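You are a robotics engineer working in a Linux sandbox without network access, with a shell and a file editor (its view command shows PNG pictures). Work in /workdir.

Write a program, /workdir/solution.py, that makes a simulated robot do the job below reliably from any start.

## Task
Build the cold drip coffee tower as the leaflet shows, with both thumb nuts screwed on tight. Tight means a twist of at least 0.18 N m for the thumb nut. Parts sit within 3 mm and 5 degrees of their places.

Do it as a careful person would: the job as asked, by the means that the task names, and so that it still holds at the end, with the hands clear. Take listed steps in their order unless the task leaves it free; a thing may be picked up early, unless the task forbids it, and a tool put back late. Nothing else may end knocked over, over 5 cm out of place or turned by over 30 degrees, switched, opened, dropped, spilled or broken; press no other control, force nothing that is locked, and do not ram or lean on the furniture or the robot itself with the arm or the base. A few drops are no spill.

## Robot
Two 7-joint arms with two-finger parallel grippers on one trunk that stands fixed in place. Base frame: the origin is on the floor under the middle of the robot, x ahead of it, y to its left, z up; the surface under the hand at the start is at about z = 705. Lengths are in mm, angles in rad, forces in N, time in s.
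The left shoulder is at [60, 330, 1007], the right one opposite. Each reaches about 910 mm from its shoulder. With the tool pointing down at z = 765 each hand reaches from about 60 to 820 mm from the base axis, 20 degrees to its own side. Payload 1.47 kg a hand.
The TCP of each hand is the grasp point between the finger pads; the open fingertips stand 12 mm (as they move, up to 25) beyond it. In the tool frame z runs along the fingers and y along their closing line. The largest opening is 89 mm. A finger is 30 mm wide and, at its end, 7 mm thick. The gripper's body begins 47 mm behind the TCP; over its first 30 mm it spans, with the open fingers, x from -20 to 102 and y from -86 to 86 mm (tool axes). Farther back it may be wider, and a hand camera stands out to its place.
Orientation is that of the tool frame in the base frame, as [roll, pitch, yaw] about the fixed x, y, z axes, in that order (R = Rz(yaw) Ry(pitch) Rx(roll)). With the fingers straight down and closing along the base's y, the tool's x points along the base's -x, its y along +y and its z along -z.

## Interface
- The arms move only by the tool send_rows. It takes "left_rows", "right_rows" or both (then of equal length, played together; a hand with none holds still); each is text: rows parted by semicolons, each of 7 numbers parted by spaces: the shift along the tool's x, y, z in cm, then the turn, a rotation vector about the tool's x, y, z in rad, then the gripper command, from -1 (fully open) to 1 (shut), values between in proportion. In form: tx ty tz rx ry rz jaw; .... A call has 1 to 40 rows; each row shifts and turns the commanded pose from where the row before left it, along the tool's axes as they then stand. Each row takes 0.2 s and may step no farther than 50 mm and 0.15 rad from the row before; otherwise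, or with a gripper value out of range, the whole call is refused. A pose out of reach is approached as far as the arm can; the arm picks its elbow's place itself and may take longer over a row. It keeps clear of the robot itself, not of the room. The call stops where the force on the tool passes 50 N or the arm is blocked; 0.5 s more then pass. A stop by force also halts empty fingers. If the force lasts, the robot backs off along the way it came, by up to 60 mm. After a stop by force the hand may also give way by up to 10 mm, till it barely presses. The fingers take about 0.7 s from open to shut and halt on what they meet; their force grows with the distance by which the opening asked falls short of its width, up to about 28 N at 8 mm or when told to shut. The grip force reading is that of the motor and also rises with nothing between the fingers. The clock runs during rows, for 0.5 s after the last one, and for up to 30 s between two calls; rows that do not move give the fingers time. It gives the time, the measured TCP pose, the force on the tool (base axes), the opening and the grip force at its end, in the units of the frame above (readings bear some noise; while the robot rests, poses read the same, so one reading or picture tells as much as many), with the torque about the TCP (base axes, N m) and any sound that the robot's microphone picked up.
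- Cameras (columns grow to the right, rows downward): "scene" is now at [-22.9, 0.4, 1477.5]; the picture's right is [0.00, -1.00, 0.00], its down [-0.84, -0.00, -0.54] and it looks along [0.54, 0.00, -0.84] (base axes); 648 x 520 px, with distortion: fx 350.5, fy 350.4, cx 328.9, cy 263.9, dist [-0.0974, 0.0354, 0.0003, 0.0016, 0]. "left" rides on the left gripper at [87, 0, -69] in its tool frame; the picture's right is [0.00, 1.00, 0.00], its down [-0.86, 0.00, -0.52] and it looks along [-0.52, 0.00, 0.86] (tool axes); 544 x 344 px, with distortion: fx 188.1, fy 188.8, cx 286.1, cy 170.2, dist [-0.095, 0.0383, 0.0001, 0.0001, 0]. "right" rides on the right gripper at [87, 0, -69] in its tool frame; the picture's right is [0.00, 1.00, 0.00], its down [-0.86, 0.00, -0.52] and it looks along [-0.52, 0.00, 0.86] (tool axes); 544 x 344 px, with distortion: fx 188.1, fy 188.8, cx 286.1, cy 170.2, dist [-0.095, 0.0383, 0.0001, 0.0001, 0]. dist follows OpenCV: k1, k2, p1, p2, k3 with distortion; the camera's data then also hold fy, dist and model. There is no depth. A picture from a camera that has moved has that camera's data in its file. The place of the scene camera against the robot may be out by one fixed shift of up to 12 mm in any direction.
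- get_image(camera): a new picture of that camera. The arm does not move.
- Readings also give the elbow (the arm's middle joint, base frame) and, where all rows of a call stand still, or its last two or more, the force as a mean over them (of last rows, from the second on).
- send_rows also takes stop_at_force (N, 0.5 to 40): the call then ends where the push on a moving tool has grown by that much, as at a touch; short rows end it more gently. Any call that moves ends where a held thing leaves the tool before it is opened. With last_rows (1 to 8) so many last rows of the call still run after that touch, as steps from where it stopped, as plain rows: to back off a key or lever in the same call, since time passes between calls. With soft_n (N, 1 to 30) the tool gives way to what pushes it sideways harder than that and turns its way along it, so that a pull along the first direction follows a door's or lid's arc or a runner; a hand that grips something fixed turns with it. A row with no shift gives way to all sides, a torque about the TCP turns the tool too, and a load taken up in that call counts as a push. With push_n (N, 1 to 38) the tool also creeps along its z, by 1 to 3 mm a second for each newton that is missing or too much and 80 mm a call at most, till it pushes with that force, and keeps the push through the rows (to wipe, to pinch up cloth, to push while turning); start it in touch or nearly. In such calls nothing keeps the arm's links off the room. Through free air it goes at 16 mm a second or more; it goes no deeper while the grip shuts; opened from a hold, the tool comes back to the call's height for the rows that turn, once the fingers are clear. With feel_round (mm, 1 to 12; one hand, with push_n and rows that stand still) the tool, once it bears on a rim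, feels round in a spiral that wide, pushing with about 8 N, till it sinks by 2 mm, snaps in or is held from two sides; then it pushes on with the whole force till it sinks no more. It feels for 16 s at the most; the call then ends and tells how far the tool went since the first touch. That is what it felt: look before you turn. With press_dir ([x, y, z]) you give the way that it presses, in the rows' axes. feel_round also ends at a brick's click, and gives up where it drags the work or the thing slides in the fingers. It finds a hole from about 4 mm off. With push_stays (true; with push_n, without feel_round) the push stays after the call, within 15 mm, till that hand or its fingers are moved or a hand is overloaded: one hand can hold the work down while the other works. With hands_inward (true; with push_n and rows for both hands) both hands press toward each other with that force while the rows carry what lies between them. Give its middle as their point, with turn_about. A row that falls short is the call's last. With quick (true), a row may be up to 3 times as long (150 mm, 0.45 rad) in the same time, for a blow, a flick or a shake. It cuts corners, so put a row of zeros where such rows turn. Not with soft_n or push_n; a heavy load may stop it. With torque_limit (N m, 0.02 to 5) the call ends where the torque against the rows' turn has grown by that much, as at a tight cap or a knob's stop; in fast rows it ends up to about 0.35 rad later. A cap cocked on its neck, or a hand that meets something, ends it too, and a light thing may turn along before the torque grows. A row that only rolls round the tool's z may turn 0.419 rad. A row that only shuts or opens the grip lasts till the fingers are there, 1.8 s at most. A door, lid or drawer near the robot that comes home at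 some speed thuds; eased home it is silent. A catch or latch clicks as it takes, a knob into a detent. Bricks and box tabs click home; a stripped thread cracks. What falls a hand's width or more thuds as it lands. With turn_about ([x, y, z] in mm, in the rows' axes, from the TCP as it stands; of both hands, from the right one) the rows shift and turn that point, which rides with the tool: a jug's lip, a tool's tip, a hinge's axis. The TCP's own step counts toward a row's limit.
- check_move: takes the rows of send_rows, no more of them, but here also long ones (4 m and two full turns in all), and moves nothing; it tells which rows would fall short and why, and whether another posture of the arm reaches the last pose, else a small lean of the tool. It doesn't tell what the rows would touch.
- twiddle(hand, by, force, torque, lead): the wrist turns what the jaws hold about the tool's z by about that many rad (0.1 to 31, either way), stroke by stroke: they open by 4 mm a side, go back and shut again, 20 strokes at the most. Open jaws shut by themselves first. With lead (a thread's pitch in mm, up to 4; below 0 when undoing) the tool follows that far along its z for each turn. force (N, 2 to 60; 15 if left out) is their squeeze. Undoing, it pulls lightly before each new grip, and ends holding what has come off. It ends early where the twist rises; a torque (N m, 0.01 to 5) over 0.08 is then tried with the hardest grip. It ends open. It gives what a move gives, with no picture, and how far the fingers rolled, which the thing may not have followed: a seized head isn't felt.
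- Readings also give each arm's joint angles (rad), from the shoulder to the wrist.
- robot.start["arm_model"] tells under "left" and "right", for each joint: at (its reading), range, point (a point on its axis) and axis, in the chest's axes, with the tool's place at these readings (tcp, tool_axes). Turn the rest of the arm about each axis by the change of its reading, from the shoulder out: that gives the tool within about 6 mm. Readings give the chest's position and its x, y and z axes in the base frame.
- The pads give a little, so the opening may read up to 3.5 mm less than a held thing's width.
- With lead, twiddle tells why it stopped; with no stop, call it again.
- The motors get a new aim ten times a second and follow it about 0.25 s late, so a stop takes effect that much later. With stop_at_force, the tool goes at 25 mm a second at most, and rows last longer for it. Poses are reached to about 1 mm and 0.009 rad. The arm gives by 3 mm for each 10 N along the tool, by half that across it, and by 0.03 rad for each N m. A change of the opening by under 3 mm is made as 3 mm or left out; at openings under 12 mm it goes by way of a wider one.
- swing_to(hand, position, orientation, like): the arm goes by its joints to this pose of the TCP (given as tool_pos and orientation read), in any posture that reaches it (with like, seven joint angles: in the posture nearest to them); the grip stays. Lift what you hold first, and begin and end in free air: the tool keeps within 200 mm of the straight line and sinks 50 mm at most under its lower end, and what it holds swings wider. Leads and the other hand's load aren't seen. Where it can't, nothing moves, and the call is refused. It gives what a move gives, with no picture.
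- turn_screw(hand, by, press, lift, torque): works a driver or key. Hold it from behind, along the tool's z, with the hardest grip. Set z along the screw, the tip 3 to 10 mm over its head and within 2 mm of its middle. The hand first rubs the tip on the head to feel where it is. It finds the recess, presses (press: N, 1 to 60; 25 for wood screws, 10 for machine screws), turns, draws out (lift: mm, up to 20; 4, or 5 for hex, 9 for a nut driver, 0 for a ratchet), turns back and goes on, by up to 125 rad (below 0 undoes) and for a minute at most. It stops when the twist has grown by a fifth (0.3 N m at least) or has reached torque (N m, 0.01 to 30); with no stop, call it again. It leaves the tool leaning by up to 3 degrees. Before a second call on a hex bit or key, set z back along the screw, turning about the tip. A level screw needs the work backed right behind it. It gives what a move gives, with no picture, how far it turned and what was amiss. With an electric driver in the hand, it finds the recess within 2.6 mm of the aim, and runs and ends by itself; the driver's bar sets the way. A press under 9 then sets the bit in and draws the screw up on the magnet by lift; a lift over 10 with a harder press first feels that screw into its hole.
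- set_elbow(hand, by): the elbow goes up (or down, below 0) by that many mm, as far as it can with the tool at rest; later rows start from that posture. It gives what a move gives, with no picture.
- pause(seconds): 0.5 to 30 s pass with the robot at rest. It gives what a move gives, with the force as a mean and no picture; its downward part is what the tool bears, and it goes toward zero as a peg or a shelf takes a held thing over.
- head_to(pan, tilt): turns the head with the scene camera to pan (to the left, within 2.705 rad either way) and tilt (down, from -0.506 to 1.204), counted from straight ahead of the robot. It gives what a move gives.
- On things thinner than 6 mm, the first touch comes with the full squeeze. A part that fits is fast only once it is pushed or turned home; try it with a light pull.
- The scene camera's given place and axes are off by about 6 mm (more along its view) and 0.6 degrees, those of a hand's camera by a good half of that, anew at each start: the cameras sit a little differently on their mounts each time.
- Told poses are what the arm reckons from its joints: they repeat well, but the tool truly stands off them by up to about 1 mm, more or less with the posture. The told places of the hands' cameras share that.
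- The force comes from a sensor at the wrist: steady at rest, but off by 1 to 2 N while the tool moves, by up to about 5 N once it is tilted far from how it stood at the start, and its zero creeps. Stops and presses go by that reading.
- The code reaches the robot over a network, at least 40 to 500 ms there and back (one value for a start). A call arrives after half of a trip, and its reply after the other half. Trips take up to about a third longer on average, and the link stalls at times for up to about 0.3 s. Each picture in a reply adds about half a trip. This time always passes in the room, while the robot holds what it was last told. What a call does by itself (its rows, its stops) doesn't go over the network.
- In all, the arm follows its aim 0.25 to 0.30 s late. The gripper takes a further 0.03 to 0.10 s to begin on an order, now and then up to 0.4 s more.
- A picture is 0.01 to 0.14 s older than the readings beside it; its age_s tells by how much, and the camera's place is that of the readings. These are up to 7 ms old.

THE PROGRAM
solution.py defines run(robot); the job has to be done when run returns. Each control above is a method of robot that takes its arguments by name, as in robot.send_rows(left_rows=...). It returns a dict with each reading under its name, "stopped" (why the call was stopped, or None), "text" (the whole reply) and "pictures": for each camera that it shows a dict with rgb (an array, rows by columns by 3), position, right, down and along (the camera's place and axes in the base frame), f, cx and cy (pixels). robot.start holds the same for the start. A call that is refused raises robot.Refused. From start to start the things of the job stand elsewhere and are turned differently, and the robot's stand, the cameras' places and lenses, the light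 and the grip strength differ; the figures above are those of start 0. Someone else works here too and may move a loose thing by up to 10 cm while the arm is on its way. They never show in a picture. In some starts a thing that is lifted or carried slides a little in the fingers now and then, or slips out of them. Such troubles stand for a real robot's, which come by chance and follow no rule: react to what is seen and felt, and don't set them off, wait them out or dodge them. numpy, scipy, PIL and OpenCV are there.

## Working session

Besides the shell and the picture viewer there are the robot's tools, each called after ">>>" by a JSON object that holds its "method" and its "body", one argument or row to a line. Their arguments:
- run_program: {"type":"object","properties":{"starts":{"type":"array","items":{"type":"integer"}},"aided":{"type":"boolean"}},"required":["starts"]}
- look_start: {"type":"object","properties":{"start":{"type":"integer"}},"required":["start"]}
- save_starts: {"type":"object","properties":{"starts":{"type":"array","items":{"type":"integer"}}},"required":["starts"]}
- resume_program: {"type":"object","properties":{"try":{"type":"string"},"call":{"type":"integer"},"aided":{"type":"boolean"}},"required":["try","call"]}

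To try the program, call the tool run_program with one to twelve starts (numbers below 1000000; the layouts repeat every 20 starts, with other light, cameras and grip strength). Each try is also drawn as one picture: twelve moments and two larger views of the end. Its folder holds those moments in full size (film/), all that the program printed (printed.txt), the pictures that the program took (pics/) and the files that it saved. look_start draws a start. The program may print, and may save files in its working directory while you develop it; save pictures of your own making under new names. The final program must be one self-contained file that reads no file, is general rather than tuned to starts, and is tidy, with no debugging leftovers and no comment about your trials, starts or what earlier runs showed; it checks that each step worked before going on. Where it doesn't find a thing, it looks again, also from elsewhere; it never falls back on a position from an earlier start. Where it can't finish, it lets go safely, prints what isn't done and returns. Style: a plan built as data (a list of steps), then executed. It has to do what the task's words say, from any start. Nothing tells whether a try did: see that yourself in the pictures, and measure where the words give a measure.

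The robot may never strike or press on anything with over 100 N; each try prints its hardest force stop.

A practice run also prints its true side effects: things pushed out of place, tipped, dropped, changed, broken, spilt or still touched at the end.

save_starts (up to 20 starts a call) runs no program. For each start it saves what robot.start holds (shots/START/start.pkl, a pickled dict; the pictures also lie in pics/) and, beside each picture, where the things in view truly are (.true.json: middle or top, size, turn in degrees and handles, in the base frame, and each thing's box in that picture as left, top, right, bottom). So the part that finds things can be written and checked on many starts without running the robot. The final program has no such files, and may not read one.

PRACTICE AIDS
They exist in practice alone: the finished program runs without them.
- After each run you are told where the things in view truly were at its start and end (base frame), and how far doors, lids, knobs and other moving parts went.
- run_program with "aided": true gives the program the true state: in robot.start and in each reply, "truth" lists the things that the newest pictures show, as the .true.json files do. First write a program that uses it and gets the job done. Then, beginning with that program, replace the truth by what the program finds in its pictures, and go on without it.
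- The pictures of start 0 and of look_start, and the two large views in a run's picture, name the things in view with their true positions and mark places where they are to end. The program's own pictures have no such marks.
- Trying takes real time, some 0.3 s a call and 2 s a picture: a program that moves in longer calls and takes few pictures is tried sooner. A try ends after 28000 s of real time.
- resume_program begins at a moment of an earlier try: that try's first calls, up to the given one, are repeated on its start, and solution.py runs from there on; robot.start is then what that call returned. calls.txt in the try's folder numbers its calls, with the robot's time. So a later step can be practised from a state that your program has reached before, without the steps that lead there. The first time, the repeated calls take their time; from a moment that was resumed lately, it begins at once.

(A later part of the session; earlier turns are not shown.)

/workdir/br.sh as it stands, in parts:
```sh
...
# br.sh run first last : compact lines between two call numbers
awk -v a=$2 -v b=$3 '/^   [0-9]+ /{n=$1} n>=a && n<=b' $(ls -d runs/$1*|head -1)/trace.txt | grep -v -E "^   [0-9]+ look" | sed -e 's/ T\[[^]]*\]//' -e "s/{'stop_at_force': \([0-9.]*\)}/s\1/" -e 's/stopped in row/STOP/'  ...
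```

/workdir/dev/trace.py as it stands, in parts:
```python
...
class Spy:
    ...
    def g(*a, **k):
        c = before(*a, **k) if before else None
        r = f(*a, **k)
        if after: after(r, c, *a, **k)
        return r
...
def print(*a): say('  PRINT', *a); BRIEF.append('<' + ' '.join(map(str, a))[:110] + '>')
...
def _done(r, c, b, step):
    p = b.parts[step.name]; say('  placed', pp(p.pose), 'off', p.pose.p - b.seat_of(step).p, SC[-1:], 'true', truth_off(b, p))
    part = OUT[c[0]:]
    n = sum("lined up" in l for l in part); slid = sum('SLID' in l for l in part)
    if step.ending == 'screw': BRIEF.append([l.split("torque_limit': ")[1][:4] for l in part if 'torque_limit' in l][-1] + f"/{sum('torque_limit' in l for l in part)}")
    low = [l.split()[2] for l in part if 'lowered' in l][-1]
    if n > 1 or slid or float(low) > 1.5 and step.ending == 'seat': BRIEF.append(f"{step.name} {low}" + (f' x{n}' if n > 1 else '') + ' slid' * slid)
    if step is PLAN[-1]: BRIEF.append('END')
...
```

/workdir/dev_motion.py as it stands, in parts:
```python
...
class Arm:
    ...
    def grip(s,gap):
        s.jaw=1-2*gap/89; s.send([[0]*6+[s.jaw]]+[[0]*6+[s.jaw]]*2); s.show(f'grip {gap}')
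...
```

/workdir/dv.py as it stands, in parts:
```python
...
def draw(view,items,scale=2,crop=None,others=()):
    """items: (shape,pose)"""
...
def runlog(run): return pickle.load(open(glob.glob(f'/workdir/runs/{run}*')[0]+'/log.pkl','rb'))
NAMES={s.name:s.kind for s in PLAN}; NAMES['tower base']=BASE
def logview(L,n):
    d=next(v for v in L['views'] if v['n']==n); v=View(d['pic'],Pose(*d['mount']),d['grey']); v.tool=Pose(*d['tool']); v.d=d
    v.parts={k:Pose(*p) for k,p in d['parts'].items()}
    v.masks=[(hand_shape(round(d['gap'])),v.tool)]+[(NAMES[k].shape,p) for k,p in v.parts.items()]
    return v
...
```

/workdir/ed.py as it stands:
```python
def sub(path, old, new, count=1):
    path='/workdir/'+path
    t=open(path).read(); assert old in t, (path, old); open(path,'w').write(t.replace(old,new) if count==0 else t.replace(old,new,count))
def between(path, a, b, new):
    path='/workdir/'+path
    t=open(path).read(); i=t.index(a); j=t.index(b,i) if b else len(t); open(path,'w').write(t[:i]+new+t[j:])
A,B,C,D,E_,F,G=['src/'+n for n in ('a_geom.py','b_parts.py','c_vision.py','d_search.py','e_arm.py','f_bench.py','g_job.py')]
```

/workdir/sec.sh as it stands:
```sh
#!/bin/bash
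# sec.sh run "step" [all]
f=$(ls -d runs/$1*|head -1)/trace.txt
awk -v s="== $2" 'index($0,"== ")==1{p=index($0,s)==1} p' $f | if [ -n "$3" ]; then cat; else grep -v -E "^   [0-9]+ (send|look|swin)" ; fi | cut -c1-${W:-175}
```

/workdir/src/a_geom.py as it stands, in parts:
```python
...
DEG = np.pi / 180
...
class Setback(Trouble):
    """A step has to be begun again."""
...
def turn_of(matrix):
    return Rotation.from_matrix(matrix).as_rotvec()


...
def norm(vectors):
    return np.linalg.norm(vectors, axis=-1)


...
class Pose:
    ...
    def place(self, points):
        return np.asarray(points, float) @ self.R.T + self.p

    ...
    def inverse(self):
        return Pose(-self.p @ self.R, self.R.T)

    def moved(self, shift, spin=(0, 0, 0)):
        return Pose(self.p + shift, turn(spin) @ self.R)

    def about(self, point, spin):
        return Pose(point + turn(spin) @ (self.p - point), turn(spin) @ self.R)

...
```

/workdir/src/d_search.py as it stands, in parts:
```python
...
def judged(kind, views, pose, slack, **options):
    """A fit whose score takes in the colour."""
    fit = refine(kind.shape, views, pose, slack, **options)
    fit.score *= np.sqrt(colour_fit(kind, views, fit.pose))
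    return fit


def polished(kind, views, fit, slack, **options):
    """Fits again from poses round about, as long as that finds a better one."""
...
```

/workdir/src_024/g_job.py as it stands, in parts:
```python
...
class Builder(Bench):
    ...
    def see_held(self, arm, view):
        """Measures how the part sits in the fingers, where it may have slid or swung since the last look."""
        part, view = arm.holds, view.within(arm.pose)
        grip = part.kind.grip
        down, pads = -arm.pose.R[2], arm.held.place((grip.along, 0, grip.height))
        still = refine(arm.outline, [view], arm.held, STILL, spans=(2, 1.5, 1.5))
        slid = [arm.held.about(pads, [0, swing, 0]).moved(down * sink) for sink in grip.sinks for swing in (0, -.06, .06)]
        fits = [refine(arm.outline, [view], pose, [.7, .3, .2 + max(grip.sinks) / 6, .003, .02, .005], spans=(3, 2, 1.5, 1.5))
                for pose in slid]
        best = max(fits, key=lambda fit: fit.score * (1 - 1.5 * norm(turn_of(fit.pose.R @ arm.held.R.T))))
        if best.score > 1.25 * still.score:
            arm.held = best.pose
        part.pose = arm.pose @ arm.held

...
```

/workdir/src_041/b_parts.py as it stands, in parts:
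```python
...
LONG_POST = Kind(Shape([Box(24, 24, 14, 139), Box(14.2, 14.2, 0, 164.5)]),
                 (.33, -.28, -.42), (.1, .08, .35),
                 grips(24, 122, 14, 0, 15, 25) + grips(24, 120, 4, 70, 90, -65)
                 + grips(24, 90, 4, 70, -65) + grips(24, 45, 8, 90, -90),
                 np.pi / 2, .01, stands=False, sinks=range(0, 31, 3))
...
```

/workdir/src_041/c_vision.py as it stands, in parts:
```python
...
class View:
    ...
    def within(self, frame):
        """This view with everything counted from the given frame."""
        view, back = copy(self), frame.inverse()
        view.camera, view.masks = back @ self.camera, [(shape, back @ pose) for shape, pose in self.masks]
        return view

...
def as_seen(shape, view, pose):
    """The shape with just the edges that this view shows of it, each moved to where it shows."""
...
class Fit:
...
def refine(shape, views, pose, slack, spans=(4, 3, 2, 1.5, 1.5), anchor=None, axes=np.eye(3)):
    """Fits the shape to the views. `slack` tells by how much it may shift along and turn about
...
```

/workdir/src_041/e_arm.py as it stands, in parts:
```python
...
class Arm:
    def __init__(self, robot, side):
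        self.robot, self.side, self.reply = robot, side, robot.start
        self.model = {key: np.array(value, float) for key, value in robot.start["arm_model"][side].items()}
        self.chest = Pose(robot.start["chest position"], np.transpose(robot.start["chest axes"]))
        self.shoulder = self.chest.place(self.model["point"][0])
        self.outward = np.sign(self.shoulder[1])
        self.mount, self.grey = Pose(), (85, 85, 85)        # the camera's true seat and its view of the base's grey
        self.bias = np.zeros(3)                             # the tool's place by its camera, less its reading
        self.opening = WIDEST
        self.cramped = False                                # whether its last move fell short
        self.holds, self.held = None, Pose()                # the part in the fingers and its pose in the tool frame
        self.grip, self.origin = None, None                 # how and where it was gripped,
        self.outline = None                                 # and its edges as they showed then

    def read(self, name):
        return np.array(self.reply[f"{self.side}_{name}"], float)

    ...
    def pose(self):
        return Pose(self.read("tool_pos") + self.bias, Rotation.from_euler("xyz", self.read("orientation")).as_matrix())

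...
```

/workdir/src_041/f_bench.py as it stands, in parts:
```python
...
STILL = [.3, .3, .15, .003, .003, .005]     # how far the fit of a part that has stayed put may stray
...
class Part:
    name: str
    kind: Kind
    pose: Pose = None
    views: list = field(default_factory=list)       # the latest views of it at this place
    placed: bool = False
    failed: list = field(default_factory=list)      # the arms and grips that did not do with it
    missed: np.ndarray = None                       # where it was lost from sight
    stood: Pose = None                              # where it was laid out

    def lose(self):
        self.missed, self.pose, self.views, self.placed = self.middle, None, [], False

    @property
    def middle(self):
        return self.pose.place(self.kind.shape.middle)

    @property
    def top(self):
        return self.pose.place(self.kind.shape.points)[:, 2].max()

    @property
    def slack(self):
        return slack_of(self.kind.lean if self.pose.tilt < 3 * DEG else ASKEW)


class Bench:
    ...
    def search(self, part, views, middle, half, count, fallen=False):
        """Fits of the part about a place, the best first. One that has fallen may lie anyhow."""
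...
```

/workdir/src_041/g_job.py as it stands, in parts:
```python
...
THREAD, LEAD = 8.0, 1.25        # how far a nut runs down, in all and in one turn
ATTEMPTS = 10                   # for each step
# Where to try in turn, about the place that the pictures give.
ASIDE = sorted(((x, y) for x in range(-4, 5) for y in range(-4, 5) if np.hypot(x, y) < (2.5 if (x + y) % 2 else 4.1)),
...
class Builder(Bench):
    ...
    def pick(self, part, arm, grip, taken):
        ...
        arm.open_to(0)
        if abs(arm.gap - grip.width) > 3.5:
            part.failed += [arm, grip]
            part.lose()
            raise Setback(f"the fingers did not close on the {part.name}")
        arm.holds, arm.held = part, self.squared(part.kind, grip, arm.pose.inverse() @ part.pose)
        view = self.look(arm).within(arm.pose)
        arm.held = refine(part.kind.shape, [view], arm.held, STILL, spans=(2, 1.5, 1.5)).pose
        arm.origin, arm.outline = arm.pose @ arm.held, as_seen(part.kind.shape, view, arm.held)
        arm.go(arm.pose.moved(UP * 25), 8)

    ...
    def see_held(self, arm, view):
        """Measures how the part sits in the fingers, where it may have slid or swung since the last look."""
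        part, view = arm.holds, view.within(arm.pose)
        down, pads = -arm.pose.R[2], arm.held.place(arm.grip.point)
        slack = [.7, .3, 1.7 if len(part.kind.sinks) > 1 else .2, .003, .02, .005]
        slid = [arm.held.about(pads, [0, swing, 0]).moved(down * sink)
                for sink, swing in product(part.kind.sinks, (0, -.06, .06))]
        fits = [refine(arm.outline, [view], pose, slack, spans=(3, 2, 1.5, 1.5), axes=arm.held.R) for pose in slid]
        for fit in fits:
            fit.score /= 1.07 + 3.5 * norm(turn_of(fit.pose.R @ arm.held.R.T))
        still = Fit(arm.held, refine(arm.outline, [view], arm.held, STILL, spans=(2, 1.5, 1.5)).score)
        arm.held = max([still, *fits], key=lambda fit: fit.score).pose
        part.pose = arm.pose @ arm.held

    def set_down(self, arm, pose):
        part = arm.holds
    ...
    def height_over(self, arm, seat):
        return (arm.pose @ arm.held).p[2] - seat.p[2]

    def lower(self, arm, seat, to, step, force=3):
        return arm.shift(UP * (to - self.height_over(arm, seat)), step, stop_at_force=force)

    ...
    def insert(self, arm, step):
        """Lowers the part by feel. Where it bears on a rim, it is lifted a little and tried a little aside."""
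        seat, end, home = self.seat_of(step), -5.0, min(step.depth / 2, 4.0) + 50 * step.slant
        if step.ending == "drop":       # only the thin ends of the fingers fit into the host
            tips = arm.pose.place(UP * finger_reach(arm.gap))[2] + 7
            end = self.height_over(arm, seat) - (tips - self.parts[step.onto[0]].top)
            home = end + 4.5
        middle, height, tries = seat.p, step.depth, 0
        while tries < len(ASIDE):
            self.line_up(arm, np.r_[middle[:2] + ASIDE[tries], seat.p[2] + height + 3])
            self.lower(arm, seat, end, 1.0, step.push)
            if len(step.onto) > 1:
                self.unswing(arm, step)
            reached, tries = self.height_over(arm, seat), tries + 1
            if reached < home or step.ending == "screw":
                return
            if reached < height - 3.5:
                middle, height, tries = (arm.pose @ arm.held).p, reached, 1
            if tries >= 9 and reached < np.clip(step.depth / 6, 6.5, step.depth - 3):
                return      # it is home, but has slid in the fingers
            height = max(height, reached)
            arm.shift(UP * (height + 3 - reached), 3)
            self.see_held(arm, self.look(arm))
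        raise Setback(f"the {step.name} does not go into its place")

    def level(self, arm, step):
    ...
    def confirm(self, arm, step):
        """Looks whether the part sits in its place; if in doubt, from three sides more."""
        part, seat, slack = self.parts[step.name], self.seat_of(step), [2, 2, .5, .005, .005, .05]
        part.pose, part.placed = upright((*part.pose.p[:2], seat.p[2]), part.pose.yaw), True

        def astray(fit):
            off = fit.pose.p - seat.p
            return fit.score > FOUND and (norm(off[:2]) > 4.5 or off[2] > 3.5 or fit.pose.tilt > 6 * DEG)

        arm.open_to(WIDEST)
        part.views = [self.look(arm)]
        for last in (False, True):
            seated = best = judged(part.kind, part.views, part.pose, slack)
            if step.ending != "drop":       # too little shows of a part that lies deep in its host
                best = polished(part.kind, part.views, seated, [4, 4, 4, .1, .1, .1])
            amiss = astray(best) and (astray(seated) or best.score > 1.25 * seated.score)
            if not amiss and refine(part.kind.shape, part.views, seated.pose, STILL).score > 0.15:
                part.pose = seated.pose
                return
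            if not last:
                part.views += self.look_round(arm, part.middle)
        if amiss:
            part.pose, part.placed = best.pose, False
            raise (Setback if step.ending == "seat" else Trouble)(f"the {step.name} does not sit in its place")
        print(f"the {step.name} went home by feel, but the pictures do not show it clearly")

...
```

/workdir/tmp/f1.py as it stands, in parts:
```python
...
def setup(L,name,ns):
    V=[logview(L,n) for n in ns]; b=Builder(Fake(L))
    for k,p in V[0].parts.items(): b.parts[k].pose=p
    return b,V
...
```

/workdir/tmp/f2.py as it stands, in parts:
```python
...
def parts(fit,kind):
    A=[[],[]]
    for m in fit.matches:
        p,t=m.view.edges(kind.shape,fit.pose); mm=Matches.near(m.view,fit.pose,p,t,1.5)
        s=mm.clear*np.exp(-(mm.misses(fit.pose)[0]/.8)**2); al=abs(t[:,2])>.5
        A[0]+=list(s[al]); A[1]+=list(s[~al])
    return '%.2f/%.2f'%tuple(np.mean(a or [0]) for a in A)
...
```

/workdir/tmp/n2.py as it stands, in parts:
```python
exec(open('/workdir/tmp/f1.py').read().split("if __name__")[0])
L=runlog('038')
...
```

```bash
cd /workdir; ls -l --time-style=full-iso runs/041*/trace.txt | awk '{print $6,$7,$9}' | sort; grep -n "sinks" src_034/b_parts.py; W=200 ./sec.sh 041_start207 "cup shelf" | head -20; W=200 ./sec.sh 041_start206 "cup shelf" | head -16
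```

```text
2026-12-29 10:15:57.523707387 runs/041_start205/trace.txt
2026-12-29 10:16:11.929491573 runs/041_start211/trace.txt
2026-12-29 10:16:44.767593025 runs/041_start204/trace.txt
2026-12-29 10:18:42.449007332 runs/041_start208/trace.txt
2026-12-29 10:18:52.672542480 runs/041_start202/trace.txt
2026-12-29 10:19:04.143511495 runs/041_start200/trace.txt
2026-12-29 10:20:07.382805872 runs/041_start203/trace.txt
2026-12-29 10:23:59.674958008 runs/041_start209/trace.txt
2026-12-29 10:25:30.570448582 runs/041_start210/trace.txt
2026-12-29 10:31:45.807228995 runs/041_start201/trace.txt
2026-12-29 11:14:17.000393188 runs/041_start206/trace.txt
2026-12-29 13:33:51.472017100 runs/041_start207/trace.txt
44:    sinks: tuple = (0, 3, 6, 9)     # the slides down the pads that the hand's camera can tell apart
86:             (0, -.02, .05), (.07, .05, .5), grips(14, 50, 9, 0, 8) + grips(14, 42, 4, 98), tips=(0, 108), sinks=())
89:              lean=.02, tips=(0, 88), stands=False, shifts=grips(6, 85, 2, 88, -88) + grips(6, 45, 2, 88, -88), sinks=(0,))
== cup shelf at call 155
  pick cup shelf right grip 0 [ 351.  -196.7  717.3] y91.2 t[-0.5 -0.1] tilt 0
  stays True [0.44] 0.44
  track cup shelf moved [ 0.2  0.1 -0.1] [ 351.1 -196.6  717.2] y91.1 t[-0.6 -0.1] true None
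  stays True [0.25] 0.26
  track cup shelf moved [ 0.1  0.  -0. ] [ 351.2 -196.6  717.2] y91.1 t[-0.5  0. ] true None
  track cup shelf moved [ 0.1 -0.1 -0. ] [ 351.2 -196.7  717.2] y91.1 t[-0.4  0.1] true None
  held d [0. 0. 0.] [0. 0. 0.] is [470.4  17.4 925.3] y83.4 t[-0.1 -0.3] 0.7 0.7  true None
  seat d [-0.   0.1 -0.1] [470.5  16.8 853.9] y83.6 t[0. 0.] ['[463.5 -51.  715.3] y79.5 t[-0.3 -0. ]', '[477.8  84.  714.5] y84.2 t[0.1 0.3]']
  held d [0. 0. 0.] [0. 0. 0.] is [470.9  16.4 899.9] y83.4 t[-0.2  0.2] 0.72 0.72  true None
  seat d [-0.   0.1 -0.1] [470.5  16.9 853.8] y83.6 t[0. 0.] ['[463.6 -50.7 715.3] y79.3 t[-0.3 -0.1]', '[477.8  83.8 714.3] y84.2 t[0.1 0.4]']
  held d [0. 0. 0.] [0. 0. 0.] is [470.5  16.3 887.2] y83.9 t[-0.1  0.1] 0.73 0.73  true None
  seat d [-0.  -0.2 -0. ] [470.5  16.8 853.8] y83.6 t[0. 0.] ['[463.6 -50.7 715.3] y79.3 t[-0.3 -0.1]', '[477.8  83.4 714.3] y84.2 t[0.1 0.4]']
  lined up, off [ 0.1 -0.4  0.1]
  lowered to 6.3 for -5.0 STOP
  held d [0. 0. 0.] [0. 0. 0.] is [471.4  16.4 860. ] y84.0 t[-0.1  0.4] 0.66 0.65  true None
  held d [0. 0. 0.] [0. 0. 0.] is [471.3  16.3 862.6] y84.0 t[-0.2  0.1] 0.72 0.72  true None
  lined up, off [ 0.1  0.1 -0.6]
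  lowered to 6.1 for -5.0 STOP
  held d [0. 0. 0.] [0. 0. 0.] is [469.7  16.4 859.8] y84.0 t[-0.2  0.3] 0.61 0.62  true None
== cup shelf at call 161
  pick cup shelf right grip 0 [ 347.7 -366.8  715.2] y82.4 t[-7.6 -1.9] tilt 8
  stays True [0.5] 0.51
  track cup shelf moved [0.1 0.  0.1] [ 347.8 -366.8  715.3] y82.3 t[-7.3 -2. ] true None
  stays True [0.42] 0.43
  track cup shelf moved [ 0.2 -0.1  0.3] [ 348.  -366.8  715.6] y82.3 t[-7.4 -2.2] true None
  track cup shelf moved [ 0.  -0.  -0.1] [ 348.  -366.9  715.5] y82.3 t[-7.2 -2.3] true None
  held d [0. 0. 0.] [0. 0. 0.] is [446.6 -95.3 924.4] y84.2 t[-0.1 -0.1] 0.65 0.65  true None
  seat d [ 0.1  0.7 -0.1] [447.  -96.4 853.8] y84.2 t[0. 0.] ['[ 438.  -164.6  715.3] y93.9 t[0.8 0. ]', '[453.6 -28.6 714.3] y83.1 t[0.1 0.1]']
  held d [0. 0. 0.] [0. 0. 0.] is [446.8 -97.  900.2] y84.2 t[-0.1 -0.1] 0.68 0.68  true None
  seat d [ 0.   0.2 -0. ] [447.  -96.2 853.8] y84.2 t[0. 0.] ['[ 437.9 -164.4  715.3] y94.0 t[0.9 0. ]', '[453.6 -28.5 714.3] y83.3 t[0.2 0.2]']
  held d [0. 0. 0.] [0. 0. 0.] is [446.9 -96.2 887.9] y84.2 t[0.5 0.3] 0.69 0.69  true None
  seat d [ 0.   0.1 -0. ] [447.1 -96.1 853.7] y84.2 t[0. 0.] ['[ 437.9 -164.4  715.3] y94.0 t[0.9 0. ]', '[453.6 -28.5 714.2] y83.6 t[0.2 0.2]']
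  lined up, off [0.1 0.1 0.5]
  lowered to 6.0 for -5.0 STOP
  held d [0. 0. 0.] [0. 0. 0.] is [447.1 -96.7 859.5] y84.2 t[0.4 0.4] 0.54 0.53  true None
```

```bash
cd /workdir; cat > tmp/h1.py <<'EOF'
exec(open('/workdir/dv.py').read())
import re,os
def episodes(run):
    """yields (name, grip, outline, original held, [(view, held before)])"""
    L=runlog(run); lines=open(glob.glob(f'runs/{run}*')[0]+'/trace.txt').read().splitlines(); ep=None; n=None
    byn={v['n']:v for v in L['views']}
    for l in lines:
        m=re.match(r'  pick (.*) (left|right) grip (\d+)',l)
        if m:
            if ep and ep['looks']: yield L,ep
            k=NAMES[m.group(1)]; ep=dict(name=m.group(1),grip=[*k.grips,*k.shifts][int(m.group(3))],first=None,looks=[])
        if l.endswith(' look'):
            n=int(l.split()[0])
            if ep and ep['first'] is None and byn[n]['holds']: ep['first']=n
        if l.startswith('  held d'): ep['looks'].append((n,l))
    if ep and ep['looks']: yield L,ep
def prepare(L,ep):
    k=NAMES[ep['name']]; v=logview(L,ep['first']); held=v.tool.inverse()@v.parts[ep['name']]; w=v.within(v.tool)
    held=refine(k.shape,[w],held,STILL,spans=(2,1.5,1.5)).pose
    return k,held,as_seen(k.shape,w,held)
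def hyps(k,grip,outline,held,v):
    view=v.within(v.tool); down,pads=-v.tool.R[2],held.place(grip.point)
    slack=[.7,.3,1.7 if len(k.sinks)>1 else .2,.003,.02,.005]
    slid=[held.about(pads,[0,sw,0]).moved(down*s) for s,sw in product(k.sinks,(0,-.06,.06))]
    fits=[refine(outline,[view],p,slack,spans=(3,2,1.5,1.5),axes=held.R) for p in slid]
    still=refine(outline,[view],held,STILL,spans=(2,1.5,1.5))
    return still,[(f.score/(1.07+3.5*norm(turn_of(f.pose.R@held.R.T))),f.count,(f.pose.p-held.p)@down,norm(turn_of(f.pose.R@held.R.T))/DEG) for f in fits]
if __name__=='__main__':
  for run in sys.argv[1:]:
    for L,ep in episodes(run):
        if os.environ.get('ONLY','post') not in ep['name']: continue
        k,held0,outline=prepare(L,ep)
        for n,l in ep['looks'][:6]:
            v=logview(L,n); held=v.tool.inverse()@v.parts[ep['name']]
            still,H=hyps(k,ep['grip'],outline,held,v)
            old=max(H); new=max((s*min(1,c/max(still.count,1)),c,d,a) for s,c,d,a in H)
            far=max([(s*min(1,c/max(still.count,1)),c,d,a) for s,c,d,a in H if d>4.5],default=(0,0,0,0))
            if old[0]>still.score or far[0]>0.9*still.score:
                f=lambda h:'%.2f n%d d%.1f a%.1f'%h
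                print(run[4:],ep['name'],n,f'still {still.score:.2f} n{still.count} | old',f(old),'| new',f(new),'| far',f(far),flush=True)
EOF
export OMP_NUM_THREADS=1; (timeout 550 python3 tmp/h1.py 041_start206 041_start207 041_start210 041_start205 041_start208 041_start200 041_start201 > tmp/h1a.txt &) ; timeout 550 python3 tmp/h1.py 041_start202 041_start203 041_start204 041_start209 041_start211 034_start138 033_start121 > tmp/h1b.txt; sleep 5; cat tmp/h1a.txt tmp/h1b.txt
```

```text
start206 first long post 122 still 0.56 n58 | old 0.71 n10 d29.8 a3.6 | new 0.52 n58 d-0.0 a0.0 | far 0.33 n60 d4.7 a0.3
start206 first long post 125 still 0.36 n60 | old 0.39 n60 d1.3 a0.2 | new 0.39 n60 d1.3 a0.2 | far 0.35 n60 d17.8 a0.7
start207 first long post 123 still 0.66 n42 | old 0.68 n10 d29.8 a4.1 | new 0.62 n42 d-0.3 a0.2 | far 0.47 n45 d8.7 a0.0
start210 second long post 148 still 0.54 n96 | old 0.59 n95 d2.9 a0.4 | new 0.59 n95 d2.9 a0.4 | far 0.56 n96 d5.1 a0.4
start210 first short post 290 still 0.39 n89 | old 0.54 n89 d18.5 a0.7 | new 0.54 n89 d18.5 a0.7 | far 0.54 n89 d18.5 a0.7
start205 second long post 157 still 0.58 n108 | old 0.58 n108 d2.3 a0.2 | new 0.58 n108 d2.3 a0.2 | far 0.48 n106 d9.4 a0.4
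start208 first long post 117 still 0.73 n23 | old 0.75 n23 d-0.5 a0.3 | new 0.75 n23 d-0.5 a0.3 | far 0.56 n23 d5.8 a0.0
start208 first short post 298 still 0.60 n82 | old 0.64 n83 d2.0 a0.2 | new 0.64 n83 d2.0 a0.2 | far 0.48 n84 d6.3 a0.1Traceback (most recent call last):
  File "/workdir/tmp/h1.py", line 30, in <module>
    for L,ep in episodes(run):
                ~~~~~~~~^^^^^
  File "/workdir/tmp/h1.py", line 5, in episodes
    L=runlog(run); lines=open(glob.glob(f'runs/{run}*')[0]+'/trace.txt').read().splitlines(); ep=None; n=None
  File "<string>", line 26, in runlog
FileNotFoundError: [Errno 2] No such file or directory: '/workdir/runs/034_start138/log.pkl'
```

```bash
cd /workdir; cat > tmp/c9.py <<'EOF'
exec(open('/workdir/dv.py').read())
import re,collections
R=collections.defaultdict(list)
for run in sys.argv[1:]:
    L=runlog(run); lines=open(glob.glob(f'runs/{run}*')[0]+'/trace.txt').read().splitlines(); n=None; k=0
    for l in lines:
        if l.startswith('=='): name=l[3:l.index(' at')]
        if 'lowered' in l: ns=[]
        if l.endswith(' look') and 'ns' in dir(): ns.append(int(l.split()[0]))
        if l.startswith('  placed'):
            ns=[n for n in ns if not next(v for v in L['views'] if v['n']==n)['holds']]
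            v=logview(L,ns[0]); kind=NAMES[name]; P=v.parts[name]
            f=judged(kind,[v],P,[2,2,.5,.005,.005,.05]); g=refine(kind.shape,[v],f.pose,STILL)
            R[name].append((round(g.score,2),round(f.score,2),g.count,len(ns),run[-3:]))
for k,v in R.items():
    v=sorted(v); print(f'{k:18s}',' '.join(f'{a:.2f}/{b:.2f}(n{c},{d},{e})' for a,b,c,d,e in v[:4]),'med %.2f/%.2f'%tuple(np.median([x[:2] for x in v],0)))
EOF
OMP_NUM_THREADS=1 python3 tmp/c9.py 040_start103 040_start118 041_start2{00,01,02,03,04,05,06,07,08,09,10,11}
```

```text
drip jug           0.67/0.62(n240,1,211) 0.69/0.63(n241,1,207) 0.69/0.64(n242,1,208) 0.70/0.64(n244,1,203) med 0.73/0.66
jug funnel         0.63/0.55(n146,1,211) 0.64/0.56(n146,1,207) 0.65/0.56(n122,1,118) 0.65/0.58(n147,1,204) med 0.67/0.59
first long post    0.19/0.10(n158,1,207) 0.29/0.11(n197,1,206) 0.61/0.45(n151,1,201) 0.63/0.38(n154,1,103) med 0.72/0.46
second long post   0.56/0.46(n150,1,208) 0.57/0.49(n150,1,204) 0.60/0.51(n150,1,205) 0.60/0.52(n151,1,201) med 0.67/0.52
cup shelf          0.37/0.26(n306,4,206) 0.42/0.26(n315,1,207) 0.44/0.29(n305,1,210) 0.47/0.26(n306,1,211) med 0.50/0.32
grounds cup        0.53/0.34(n206,4,207) 0.66/0.49(n185,1,200) 0.67/0.53(n188,1,201) 0.67/0.53(n190,1,118) med 0.70/0.54
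sieve disc         0.21/0.08(n54,1,208) 0.23/0.11(n53,1,207) 0.24/0.11(n54,1,202) 0.25/0.14(n54,1,201) med 0.27/0.12
cup lid            0.71/0.49(n147,1,103) 0.72/0.57(n148,1,118) 0.72/0.66(n146,1,203) 0.75/0.71(n146,1,209) med 0.77/0.70
first short post   0.23/0.09(n131,1,207) 0.39/0.25(n144,4,208) 0.49/0.32(n147,1,103) 0.51/0.34(n147,1,205) med 0.57/0.32
second short post  0.20/0.09(n135,1,207) 0.47/0.41(n137,1,103) 0.50/0.41(n137,1,210) 0.53/0.44(n136,1,205) med 0.54/0.45
flask shelf        0.68/0.60(n315,1,204) 0.69/0.50(n317,1,103) 0.69/0.58(n312,1,210) 0.69/0.59(n312,1,118) med 0.70/0.60
first thumb nut    0.50/0.42(n94,1,210) 0.53/0.45(n96,4,211) 0.54/0.45(n96,1,205) 0.56/0.45(n96,1,201) med 0.60/0.50
second thumb nut   0.55/0.50(n106,1,208) 0.61/0.53(n117,1,205) 0.62/0.52(n96,1,204) 0.63/0.50(n117,1,201) med 0.67/0.56
water flask        0.53/0.45(n240,1,211) 0.54/0.44(n242,1,208) 0.59/0.49(n243,1,205) 0.59/0.50(n241,1,209) med 0.64/0.51
flask lid          0.72/0.53(n107,1,208) 0.77/0.54(n98,1,205) 0.78/0.49(n108,1,200) 0.79/0.50(n110,1,201) med 0.80/0.55
valve needle       0.55/0.32(n58,4,205) 0.56/0.30(n58,1,204) 0.57/0.40(n58,4,203) 0.62/0.38(n58,1,209) med 0.66/0.40
```

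```bash
cd /workdir; W=150 ./sec.sh 041_start201 "flask shelf" | grep -v "stays\|track" | sed -e 's/true None//' -e 's/held d \[0. 0. 0.\] \[0. 0. 0.\]/held/' | awk 'NR<=34 || /PRINT|seat d|SLID|placed/ ' | head -60;  W=150 ./sec.sh 041_start201 "flask shelf" | grep lowered | awk '{printf "%s ",$3}'
```

```text
== flask shelf at call 327
  pick flask shelf right grip 0 [ 444.7 -237.9  716.5] y82.8 t[0.1 0.1] tilt 0
  held is [ 458.9   28.  1016.8] y89.1 t[0.2 2. ] 0.79 0.8  
  seat d [-0.  0. -0.] [459.3  27.4 949.9] y88.8 t[0. 0.] ['[458.  -42.5 865.2] y88.9 t[-0.1  0.1]', '[460.4  97.  864.6] y88.3 t[0.3 0.1]']
  held is [459.8  27.1 992.2] y88.5 t[0.3 2. ] 0.82 0.83  
  seat d [0.  0.1 0. ] [459.3  27.5 949.9] y88.8 t[0. 0.] ['[458.1 -42.6 865.1] y88.9 t[-0.2  0.1]', '[460.3  97.2 864.8] y87.9 t[0.4 0.1]']
  held is [459.5  27.4 982.3] y89.1 t[-0.3  1.9] 0.84 0.85  
  seat d [0.  0.1 0. ] [459.4  27.6 949.9] y88.8 t[0. 0.] ['[458.1 -42.6 865.1] y88.9 t[-0.2  0.1]', '[460.3  97.5 864.8] y87.5 t[0.4 0.1]']
  lined up, off [-0.2 -0.   0.2]
  lowered to 19.7 for -5.0 STOP
  held is [459.7  27.6 969.5] y88.9 t[-0.3  1.9] 0.81 0.82  
  held is [459.6  27.3 974.8] y89.1 t[-0.3  1.9] 0.77 0.78  
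  lined up, off [ 0.2 -0.2 -0.4]
  lowered to 14.2 for -5.0 STOP
  held is [458.9  27.1 964.3] y89.1 t[-0.4  1.9] 0.84 0.85  
  held is [458.9  26.9 967.2] y89.1 t[-0.4  1.9] 0.83 0.84  
  lined up, off [-0.2 -0.1  0.1]
  lowered to 14.6 for -5.0 STOP
  held is [458.2  27.5 964.7] y89.1 t[-0.3  1.9] 0.84 0.86  
  held is [457.7  27.4 967.5] y89.1 t[-0.3  2. ] 0.83 0.84  
  lined up, off [ 0.1  0.3 -0.3]
  lowered to 14.8 for -5.0 STOP
  held is [459.   26.5 964.5] y89.1 t[-0.4  1.9] 0.82 0.83  
  held is [458.9  26.5 967.1] y89.1 t[-0.4  1.9] 0.82 0.83  
  lined up, off [ 0.1 -0.6  0.5]
  lowered to 14.1 for -5.0 STOP
  held is [459.   28.2 964.5] y89.1 t[-0.3  1.9] 0.82 0.84  
  held is [458.3  28.1 967.2] y89.1 t[-0.3  2. ] 0.83 0.84  
  lined up, off [-0.5  0.1  0.3]
  lowered to 7.7 for -5.0 STOP
  held d [0.1 0.5 1.2] [-0.8  0.   0. ] is [459.4  26.8 959.2] y89.0 t[-0.3  3. ] 0.63 0.79 SLID 
  held is [459.   26.9 962.3] y89.0 t[-0.3  1.5] 0.77 0.77  
  lined up, off [-0.5 -1.3 -0. ]
  lowered to 10.4 for -5.0 STOP
  held d [0.1 0.1 0.7] [-0.7  0.   0.1] is [457.5  26.7 960.5] y89.1 t[-0.2  2.3] 0.72 0.81 SLID 
  PRINT flask shelf: the flask shelf does not go into its place
  seat d [-0.  -0.1  0. ] [459.4  27.5 950. ] y88.8 t[0. 0.] ['[458.1 -42.6 865.1] y88.9 t[-0.2  0.1]', '[460.1  97.4 864.9] y87.5 t[0.5 0. ]']
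  seat d [-0.2 -0.1  0.1] [459.2  27.4 950. ] y88.9 t[0. 0.] ['[458.1 -42.6 865.1] y88.9 t[-0.2  0.1]', '[459.8  97.4 865. ] y86.9 t[ 0.5 -0.1]']
  seat d [-0.  0.  0.] [459.2  27.5 950.1] y88.9 t[0. 0.] ['[458.1 -42.6 865.1] y88.9 t[-0.2  0.1]', '[459.7  97.5 865.1] y86.9 t[ 0.5 -0.1]']
  placed [459.   27.5 950.1] y88.7 t[0.  0.3] off [-0.2  0.1  0. ] [0.4] 
19.7 14.2 14.6 14.8 14.1 7.7 10.4 9.7 8.8 8.8 13.9 13.7 13.7 13.9 13.8 13.9 14.0 13.7 14.1 13.4 14.2 14.3 14.3 14.2 14.1 13.8 14.2 14.3 14.2 13.8 13.9 13.8 14.2 14.2 13.8 14.0 13.5 14.2 13.9 14.8 14.5 14.4 15.2 2.9 
```

```bash
cd /workdir; cat > tmp/e56.py <<'EOF'
import sys; sys.path.insert(0,'/workdir')
from ed import *
# (a) edges that a slide would hide count as not found
between(G,'''        for fit in fits:
            fit.score /= 1.07''','''        part.pose = arm.pose @ arm.held

    def set_down''','''        still = refine(arm.outline, [view], arm.held, STILL, spans=(2, 1.5, 1.5))
        for fit in fits:
            fit.score *= min(1.0, fit.count / max(still.count, 1))      # edges that it would hide count against it
            fit.score /= 1.07 + 3.5 * norm(turn_of(fit.pose.R @ arm.held.R.T))
        arm.held = max([Fit(arm.held, still.score), *fits], key=lambda fit: fit.score).pose
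''')
# (b) no letting go without a touch
sub(E_,'''        self.outline = None                                 # and its edges as they showed then
''','''        self.first_held, self.outline = None, None          # and its pose and its edges as they showed then
''')
sub(G,'''        arm.origin, arm.outline = arm.pose @ arm.held, as_seen(part.kind.shape, view, arm.held)
''','''        arm.origin, arm.first_held = arm.pose @ arm.held, arm.held
        arm.outline = as_seen(part.kind.shape, view, arm.held)
''')
sub(G,'''            self.lower(arm, seat, end, 1.0, step.push)
            if len(step.onto) > 1:
''','''            touched = self.lower(arm, seat, end, 1.0, step.push) or self.height_over(arm, seat) > end + 1
            if not touched and step.ending != "drop":
                arm.held = arm.first_held
                raise Setback(f"the {step.name} met nothing where its place should be")
            if len(step.onto) > 1:
''')
# (d)
sub(G,'''        raise Setback(f"the {step.name} does not go into its place")
''','''        arm.holds.misfits += 1
        raise (Setback if arm.holds.misfits < MISFITS else Trouble)(f"the {step.name} does not go into its place")
''')
sub(G,'''ATTEMPTS = 10                   # for each step
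''','''ATTEMPTS, MISFITS = 10, 5       # how often a step is begun, and how often its part may refuse to go in
''')
sub(F,'''    missed: np.ndarray = None ''','''    misfits: int = 0                                # how often it did not go into its place
    missed: np.ndarray = None ''')
# (c)
between(G,'''        for last in (False, True):
            seated = best''','''                part.pose = seated.pose
                return
''','''        for last in (False, True):
            seated = best = judged(part.kind, part.views, part.pose, slack)
            if step.ending == "drop":       # little shows of a part that lies deep in its host
                shows = refine(part.kind.shape, part.views, seated.pose, STILL).score > 0.15
            else:
                shows = seated.score > 0.18
                best = polished(part.kind, part.views, seated, [4, 4, 4, .1, .1, .1])
            if last and not shows:
                fallen = self.search(part, part.views, part.middle, 150, 4, fallen=True)
                best = max([best, *fallen], key=lambda fit: fit.score)
            amiss = astray(best) and (astray(seated) or best.score > 1.25 * seated.score)
            if shows and not amiss:
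''')
sub(G,'''            raise (Setback if step.ending == "seat" else Trouble)(f"the {step.name} does not sit in its place")
''','''            raise (Trouble if step.ending == "screw" else Setback)(f"the {step.name} does not sit in its place")
''')
EOF
python3 tmp/e56.py; sed -n '/def see_held/,/def set_down/p;/def insert/,/def level/p;/def confirm/,/def perform/p' src/g_job.py
cat > tmp/c10.py <<'EOF'
exec(open('/workdir/tmp/f1.py').read().split("if __name__")[0])
import re
for run,n in (('041_start206',131),('041_start207',129)):
    L=runlog(run); b,V=setup(L,'first long post',[n]); p=b.parts['first long post']
    F=b.search(p,V,p.middle,150,4,True)
    print(run,[(round(f.score,2),f.count,round(f.pose.tilt/DEG),f.pose.place(LONG_POST.shape.middle).round()) for f in F[:3]])
    cv2.imwrite(f'tmp/c10_{n}.png',draw(V[0],[(LONG_POST.shape,f.pose) for f in F[:1]],2))
# what a needless search would offer where the part does sit in its place
for run in ('041_start200','041_start208','041_start210'):
    L=runlog(run); lines=open(glob.glob(f'runs/{run}*')[0]+'/trace.txt').read().splitlines(); out=[]
    for l in lines:
        if l.startswith('=='): name=l[3:l.index(' at')]
        if l.endswith(' look'): n=int(l.split()[0])
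        if l.startswith('  placed') and any(w in name for w in ('post','shelf','sieve','needle')):
            b,V=setup(L,name,[n]); p=b.parts[name]; F=b.search(p,V,p.middle,150,4,True)
            out.append(f'{name[:12]} '+(f'{F[0].score:.2f}/d{norm(F[0].pose.place(p.kind.shape.middle)-p.middle):.0f}' if F else '-'))
    print(run,out)
EOF
OMP_NUM_THREADS=1 python3 tmp/c10.py
```

```text
    def see_held(self, arm, view):
        """Measures how the part sits in the fingers, where it may have slid or swung since the last look."""
        part, view = arm.holds, view.within(arm.pose)
        down, pads = -arm.pose.R[2], arm.held.place(arm.grip.point)
        slack = [.7, .3, 1.7 if len(part.kind.sinks) > 1 else .2, .003, .02, .005]
        slid = [arm.held.about(pads, [0, swing, 0]).moved(down * sink)
                for sink, swing in product(part.kind.sinks, (0, -.06, .06))]
        fits = [refine(arm.outline, [view], pose, slack, spans=(3, 2, 1.5, 1.5), axes=arm.held.R) for pose in slid]
        still = refine(arm.outline, [view], arm.held, STILL, spans=(2, 1.5, 1.5))
        for fit in fits:
            fit.score *= min(1.0, fit.count / max(still.count, 1))      # edges that it would hide count against it
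            fit.score /= 1.07 + 3.5 * norm(turn_of(fit.pose.R @ arm.held.R.T))
        arm.held = max([Fit(arm.held, still.score), *fits], key=lambda fit: fit.score).pose
        part.pose = arm.pose @ arm.held

    def set_down(self, arm, pose):
    def insert(self, arm, step):
        """Lowers the part by feel. Where it bears on a rim, it is lifted a little and tried a little aside."""
        seat, end, home = self.seat_of(step), -5.0, min(step.depth / 2, 4.0) + 50 * step.slant
        if step.ending == "drop":       # only the thin ends of the fingers fit into the host
            tips = arm.pose.place(UP * finger_reach(arm.gap))[2] + 7
            end = self.height_over(arm, seat) - (tips - self.parts[step.onto[0]].top)
            home = end + 4.5
        middle, height, tries = seat.p, step.depth, 0
        while tries < len(ASIDE):
            self.line_up(arm, np.r_[middle[:2] + ASIDE[tries], seat.p[2] + height + 3])
            touched = self.lower(arm, seat, end, 1.0, step.push) or self.height_over(arm, seat) > end + 1
            if not touched and step.ending != "drop":
                arm.held = arm.first_held
                raise Setback(f"the {step.name} met nothing where its place should be")
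            if len(step.onto) > 1:
                self.unswing(arm, step)
            reached, tries = self.height_over(arm, seat), tries + 1
            if reached < home or step.ending == "screw":
                return
            if reached < height - 3.5:
                middle, height, tries = (arm.pose @ arm.held).p, reached, 1
            if tries >= 9 and reached < np.clip(step.depth / 6, 6.5, step.depth - 3):
                return      # it is home, but has slid in the fingers
            height = max(height, reached)
            arm.shift(UP * (height + 3 - reached), 3)
            self.see_held(arm, self.look(arm))
        arm.holds.misfits += 1
        raise (Setback if arm.holds.misfits < MISFITS else Trouble)(f"the {step.name} does not go into its place")

    def level(self, arm, step):
    def confirm(self, arm, step):
        """Looks whether the part sits in its place; if in doubt, from three sides more."""
        part, seat, slack = self.parts[step.name], self.seat_of(step), [2, 2, .5, .005, .005, .05]
        part.pose, part.placed = upright((*part.pose.p[:2], seat.p[2]), part.pose.yaw), True

        def astray(fit):
            off = fit.pose.p - seat.p
            return fit.score > FOUND and (norm(off[:2]) > 4.5 or off[2] > 3.5 or fit.pose.tilt > 6 * DEG)

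        arm.open_to(WIDEST)
        part.views = [self.look(arm)]
        for last in (False, True):
            seated = best = judged(part.kind, part.views, part.pose, slack)
            if step.ending == "drop":       # little shows of a part that lies deep in its host
                shows = refine(part.kind.shape, part.views, seated.pose, STILL).score > 0.15
            else:
                shows = seated.score > 0.18
                best = polished(part.kind, part.views, seated, [4, 4, 4, .1, .1, .1])
            if last and not shows:
                fallen = self.search(part, part.views, part.middle, 150, 4, fallen=True)
                best = max([best, *fallen], key=lambda fit: fit.score)
            amiss = astray(best) and (astray(seated) or best.score > 1.25 * seated.score)
            if shows and not amiss:
                part.pose = seated.pose
                return
            if not last:
                part.views += self.look_round(arm, part.middle)
        if amiss:
            part.pose, part.placed = best.pose, False
            raise (Trouble if step.ending == "screw" else Setback)(f"the {step.name} does not sit in its place")
        print(f"the {step.name} went home by feel, but the pictures do not show it clearly")

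    def perform(self, step, attempt):
041_start206 [(np.float64(0.3), 199, 34, array([ 511., -329.,  779.])), (np.float64(0.2), 201, 61, array([ 509., -121.,  775.])), (np.float64(0.16), 168, 82, array([ 374., -105.,  740.]))]
041_start207 [(np.float64(0.3), 193, 41, array([ 520., -193.,  792.])), (np.float64(0.3), 193, 74, array([535.,  -6., 762.])), (np.float64(0.2), 185, 76, array([539., -12., 744.]))]
041_start200 ['first long p 0.38/d11', 'second long  0.58/d2', 'cup shelf -', 'sieve disc -', 'first short  0.23/d210', 'second short -', 'flask shelf -', 'valve needle 0.41/d337']
041_start208 ['first long p 0.38/d10', 'second long  0.47/d1', 'cup shelf -', 'sieve disc 0.00/d203', 'first short  0.25/d188', 'second short -', 'flask shelf -', 'valve needle 0.40/d325']
041_start210 ['first long p 0.33/d106', 'second long  0.25/d115', 'cup shelf -', 'sieve disc -', 'first short  0.23/d247', 'second short -', 'flask shelf -', 'valve needle 0.35/d304']
```

```bash
cd /workdir; for r in 041_start209 041_start203 040_start118 041_start200; do echo $r; grep -E "torque_limit': 0\.(2|1)" runs/$r/trace.txt | sed -e 's/  */ /g' -e 's/send . \[[^]]*\]//' -e 's/j6.*el [0-9]*//' -e "s/'torque_limit'/tl/" -e 's/stopped in row/STOP/'| cut -c1-120; done; grep -l twiddle runs/*/trace.txt | head; grep -h -A1 "twid" runs/0*/trace.txt | head -12 | cut -c1-260
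```

```text
041_start209
 483  F[ 0. -0.4 0.4] T[ 20. 30. -10.] gap 25.6  {'push_n': 5, tl: 0.1} STOP 14 (right hand): the torque grew by the amo
 488  F[-0.2 -1.1 -0.5] T[-10. -30. 90.] gap 26.0  {tl: 0.25} 
 493  F[-0.1 -1.2 -0.1] T[ 30. -30. 110.] gap 26.0  {tl: 0.25} 
 498  F[ 0.1 -1.5 2.3] T[ 60. -20. 100.] gap 26.0  {tl: 0.22} 
 503  F[ 0.3 -0.5 -0.3] T[ 20. -20. 20.] gap 25.6  {tl: 0.2} STOP 7 (right hand): the torque grew by the amount asked; t
 614  F[-0.1 0. 1.6] T[-30. 40. -80.] gap 26.0  {'push_n': 5, tl: 0.1} STOP 15 (right hand): the torque grew by the amou
 619  F[ 0.3 -0.3 -0.7] T[-20. 40. 70.] gap 25.6  {tl: 0.25} 
 624  F[ 0.4 0.1 -0.1] T[-10. 50. 70.] gap 25.6  {tl: 0.25} 
 629  F[ 0.1 0.2 -0.4] T[-10. 70. 30.] gap 26.0  {tl: 0.22} STOP 6 (right hand): the torque grew by the amount asked; th
041_start203
 487  F[-1.3 -0.5 0.3] T[ 10. -100. 10.] gap 25.5  {'push_n': 5, tl: 0.1} STOP 13 (right hand): the torque grew by the a
 492  F[-1.1 -0.7 -0.2] T[ 40. -130. 110.] gap 26.1  {tl: 0.25} 
 497  F[-1.1 -1. -0.1] T[ 100. -130. 110.] gap 26.1  {tl: 0.25} 
 502  F[-1. -0.7 0. ] T[ 110. -140. 30.] gap 25.5  {tl: 0.22} STOP 6 (right hand): the torque grew by the amount asked; 
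 608  F[-1. -0.7 0. ] T[ 80. -140. -50.] gap 25.5  {'push_n': 5, tl: 0.1} STOP 14 (right hand): the torque grew by the a
 613  F[-1.2 0. -0.4] T[ 90. -180. 140.] gap 26.1  {tl: 0.25} 
 618  F[-1.2 -0.4 -0.4] T[ 110. -190. 150.] gap 26.1  {tl: 0.25} 
 623  F[-1.1 -0.4 -0.4] T[110. -90. 20.] gap 26.1  {tl: 0.22} STOP 8 (right hand): the torque grew by the amount asked; 
040_start118
 489  F[-0.2 0.5 0.6] T[-220. -10. 0.] gap 25.6  {'push_n': 5, tl: 0.1} STOP 16 (right hand): the torque grew by the amo
 494  F[-0.2 -0.1 0. ] T[-140. -40. 90.] gap 25.6  {tl: 0.25} 
 499  F[-0.3 0.1 -0.1] T[-120. -40. 90.] gap 25.6  {tl: 0.25} 
 504  F[-0.1 0.4 -0.1] T[-130. -20. 60.] gap 25.6  {tl: 0.22} STOP 5 (right hand): the torque grew by the amount asked; 
 610  F[-0.2 0.2 0. ] T[-20. -40. -40.] gap 25.9  {'push_n': 5, tl: 0.1} STOP 14 (right hand): the torque grew by the am
 615  F[0. 1.1 0.1] T[-40. 0. 70.] gap 25.6  {tl: 0.25} 
 620  F[-0.4 1.4 0.4] T[-50. -80. 100.] gap 25.6  {tl: 0.25} 
 625  F[-0.2 0.3 0.2] T[-20. 0. 40.] gap 25.6  {tl: 0.22} STOP 6 (right hand): the torque grew by the amount asked; the 
041_start200
 467  F[0.3 0.1 0.9] T[-110. 90. -20.] gap 26.0  {'push_n': 5, tl: 0.1} STOP 17 (right hand): the torque grew by the amo
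 472  F[ 0.3 -0.2 0.2] T[-100. 20. 20.] gap 25.6  {tl: 0.25} STOP 8 (right hand): the torque grew by the amount asked; t
 577  F[ 0.2 -0.4 0.6] T[ 0. 70. -40.] gap 25.6  {'push_n': 5, tl: 0.1} STOP 15 (right hand): the torque grew by the amo
 582  F[-0.1 0. 0.2] T[ 0. 100. 10.] gap 25.6  {tl: 0.25} STOP 4 (right hand): the torque grew by the amount asked; the 
   400 twid r [ 456.8  -38.5 1000.5] F[-0.2  0.3  1. ] T[-50. -30.   0.] gap 38.8 j6 1.2 el 1298 {'by': 31, 'force': 15, 'torque': 0.25, 'lead': 1.0}  
      TEXT fingers rolled: 18.151 | strokes: 7
   401 twid r [ 454.2  -39.9 1001.7] F[-0.2  0.   0.8] T[  0. -30.   0.] gap 38.8 j6 1.2 el 1299 {'by': 31, 'force': 15, 'torque': 0.25, 'lead': 1.0}  
      TEXT fingers rolled: 15.708 | strokes: 6
   402 twid r [ 454.   -40.7 1005.3] F[-0.4  0.2  1.5] T[-30. -30. -10.] gap 0.0 j6 1.2 el 1299 {'by': 31, 'force': 15, 'torque': 0.25, 'lead': 1.0} the grip shut on nothing 
      TEXT fingers rolled: 6.772 | strokes: 4 | stopped: the grip shut on nothing
   403 twid r [ 454.1  -40.7 1005.2] F[-0.1  0.2  0.8] T[-40. -20. -10.] gap 0.0 j6 1.2 el 1299 {'by': 31, 'force': 15, 'torque': 0.25, 'lead': 1.0} the grip shut on nothing 
      TEXT fingers rolled: 0.0 | strokes: 0 | stopped: the grip shut on nothing
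--
   430 twid r [459.5  97.2 997.4] F[0.1 0.1 0.9] T[-30.  10. -10.] gap 38.8 j6 1.3 el 1261 {'by': 31, 'force': 15, 'torque': 0.25, 'lead': 1.0}  
      TEXT fingers rolled: 17.977 | strokes: 7
   431 twid r [457.2  99.1 995.5] F[0.1 0.3 0.6] T[-40.  10.   0.] gap 38.8 j6 1.3 el 1261 {'by': 31, 'force': 15, 'torque': 0.25, 'lead': 1.0}  
```

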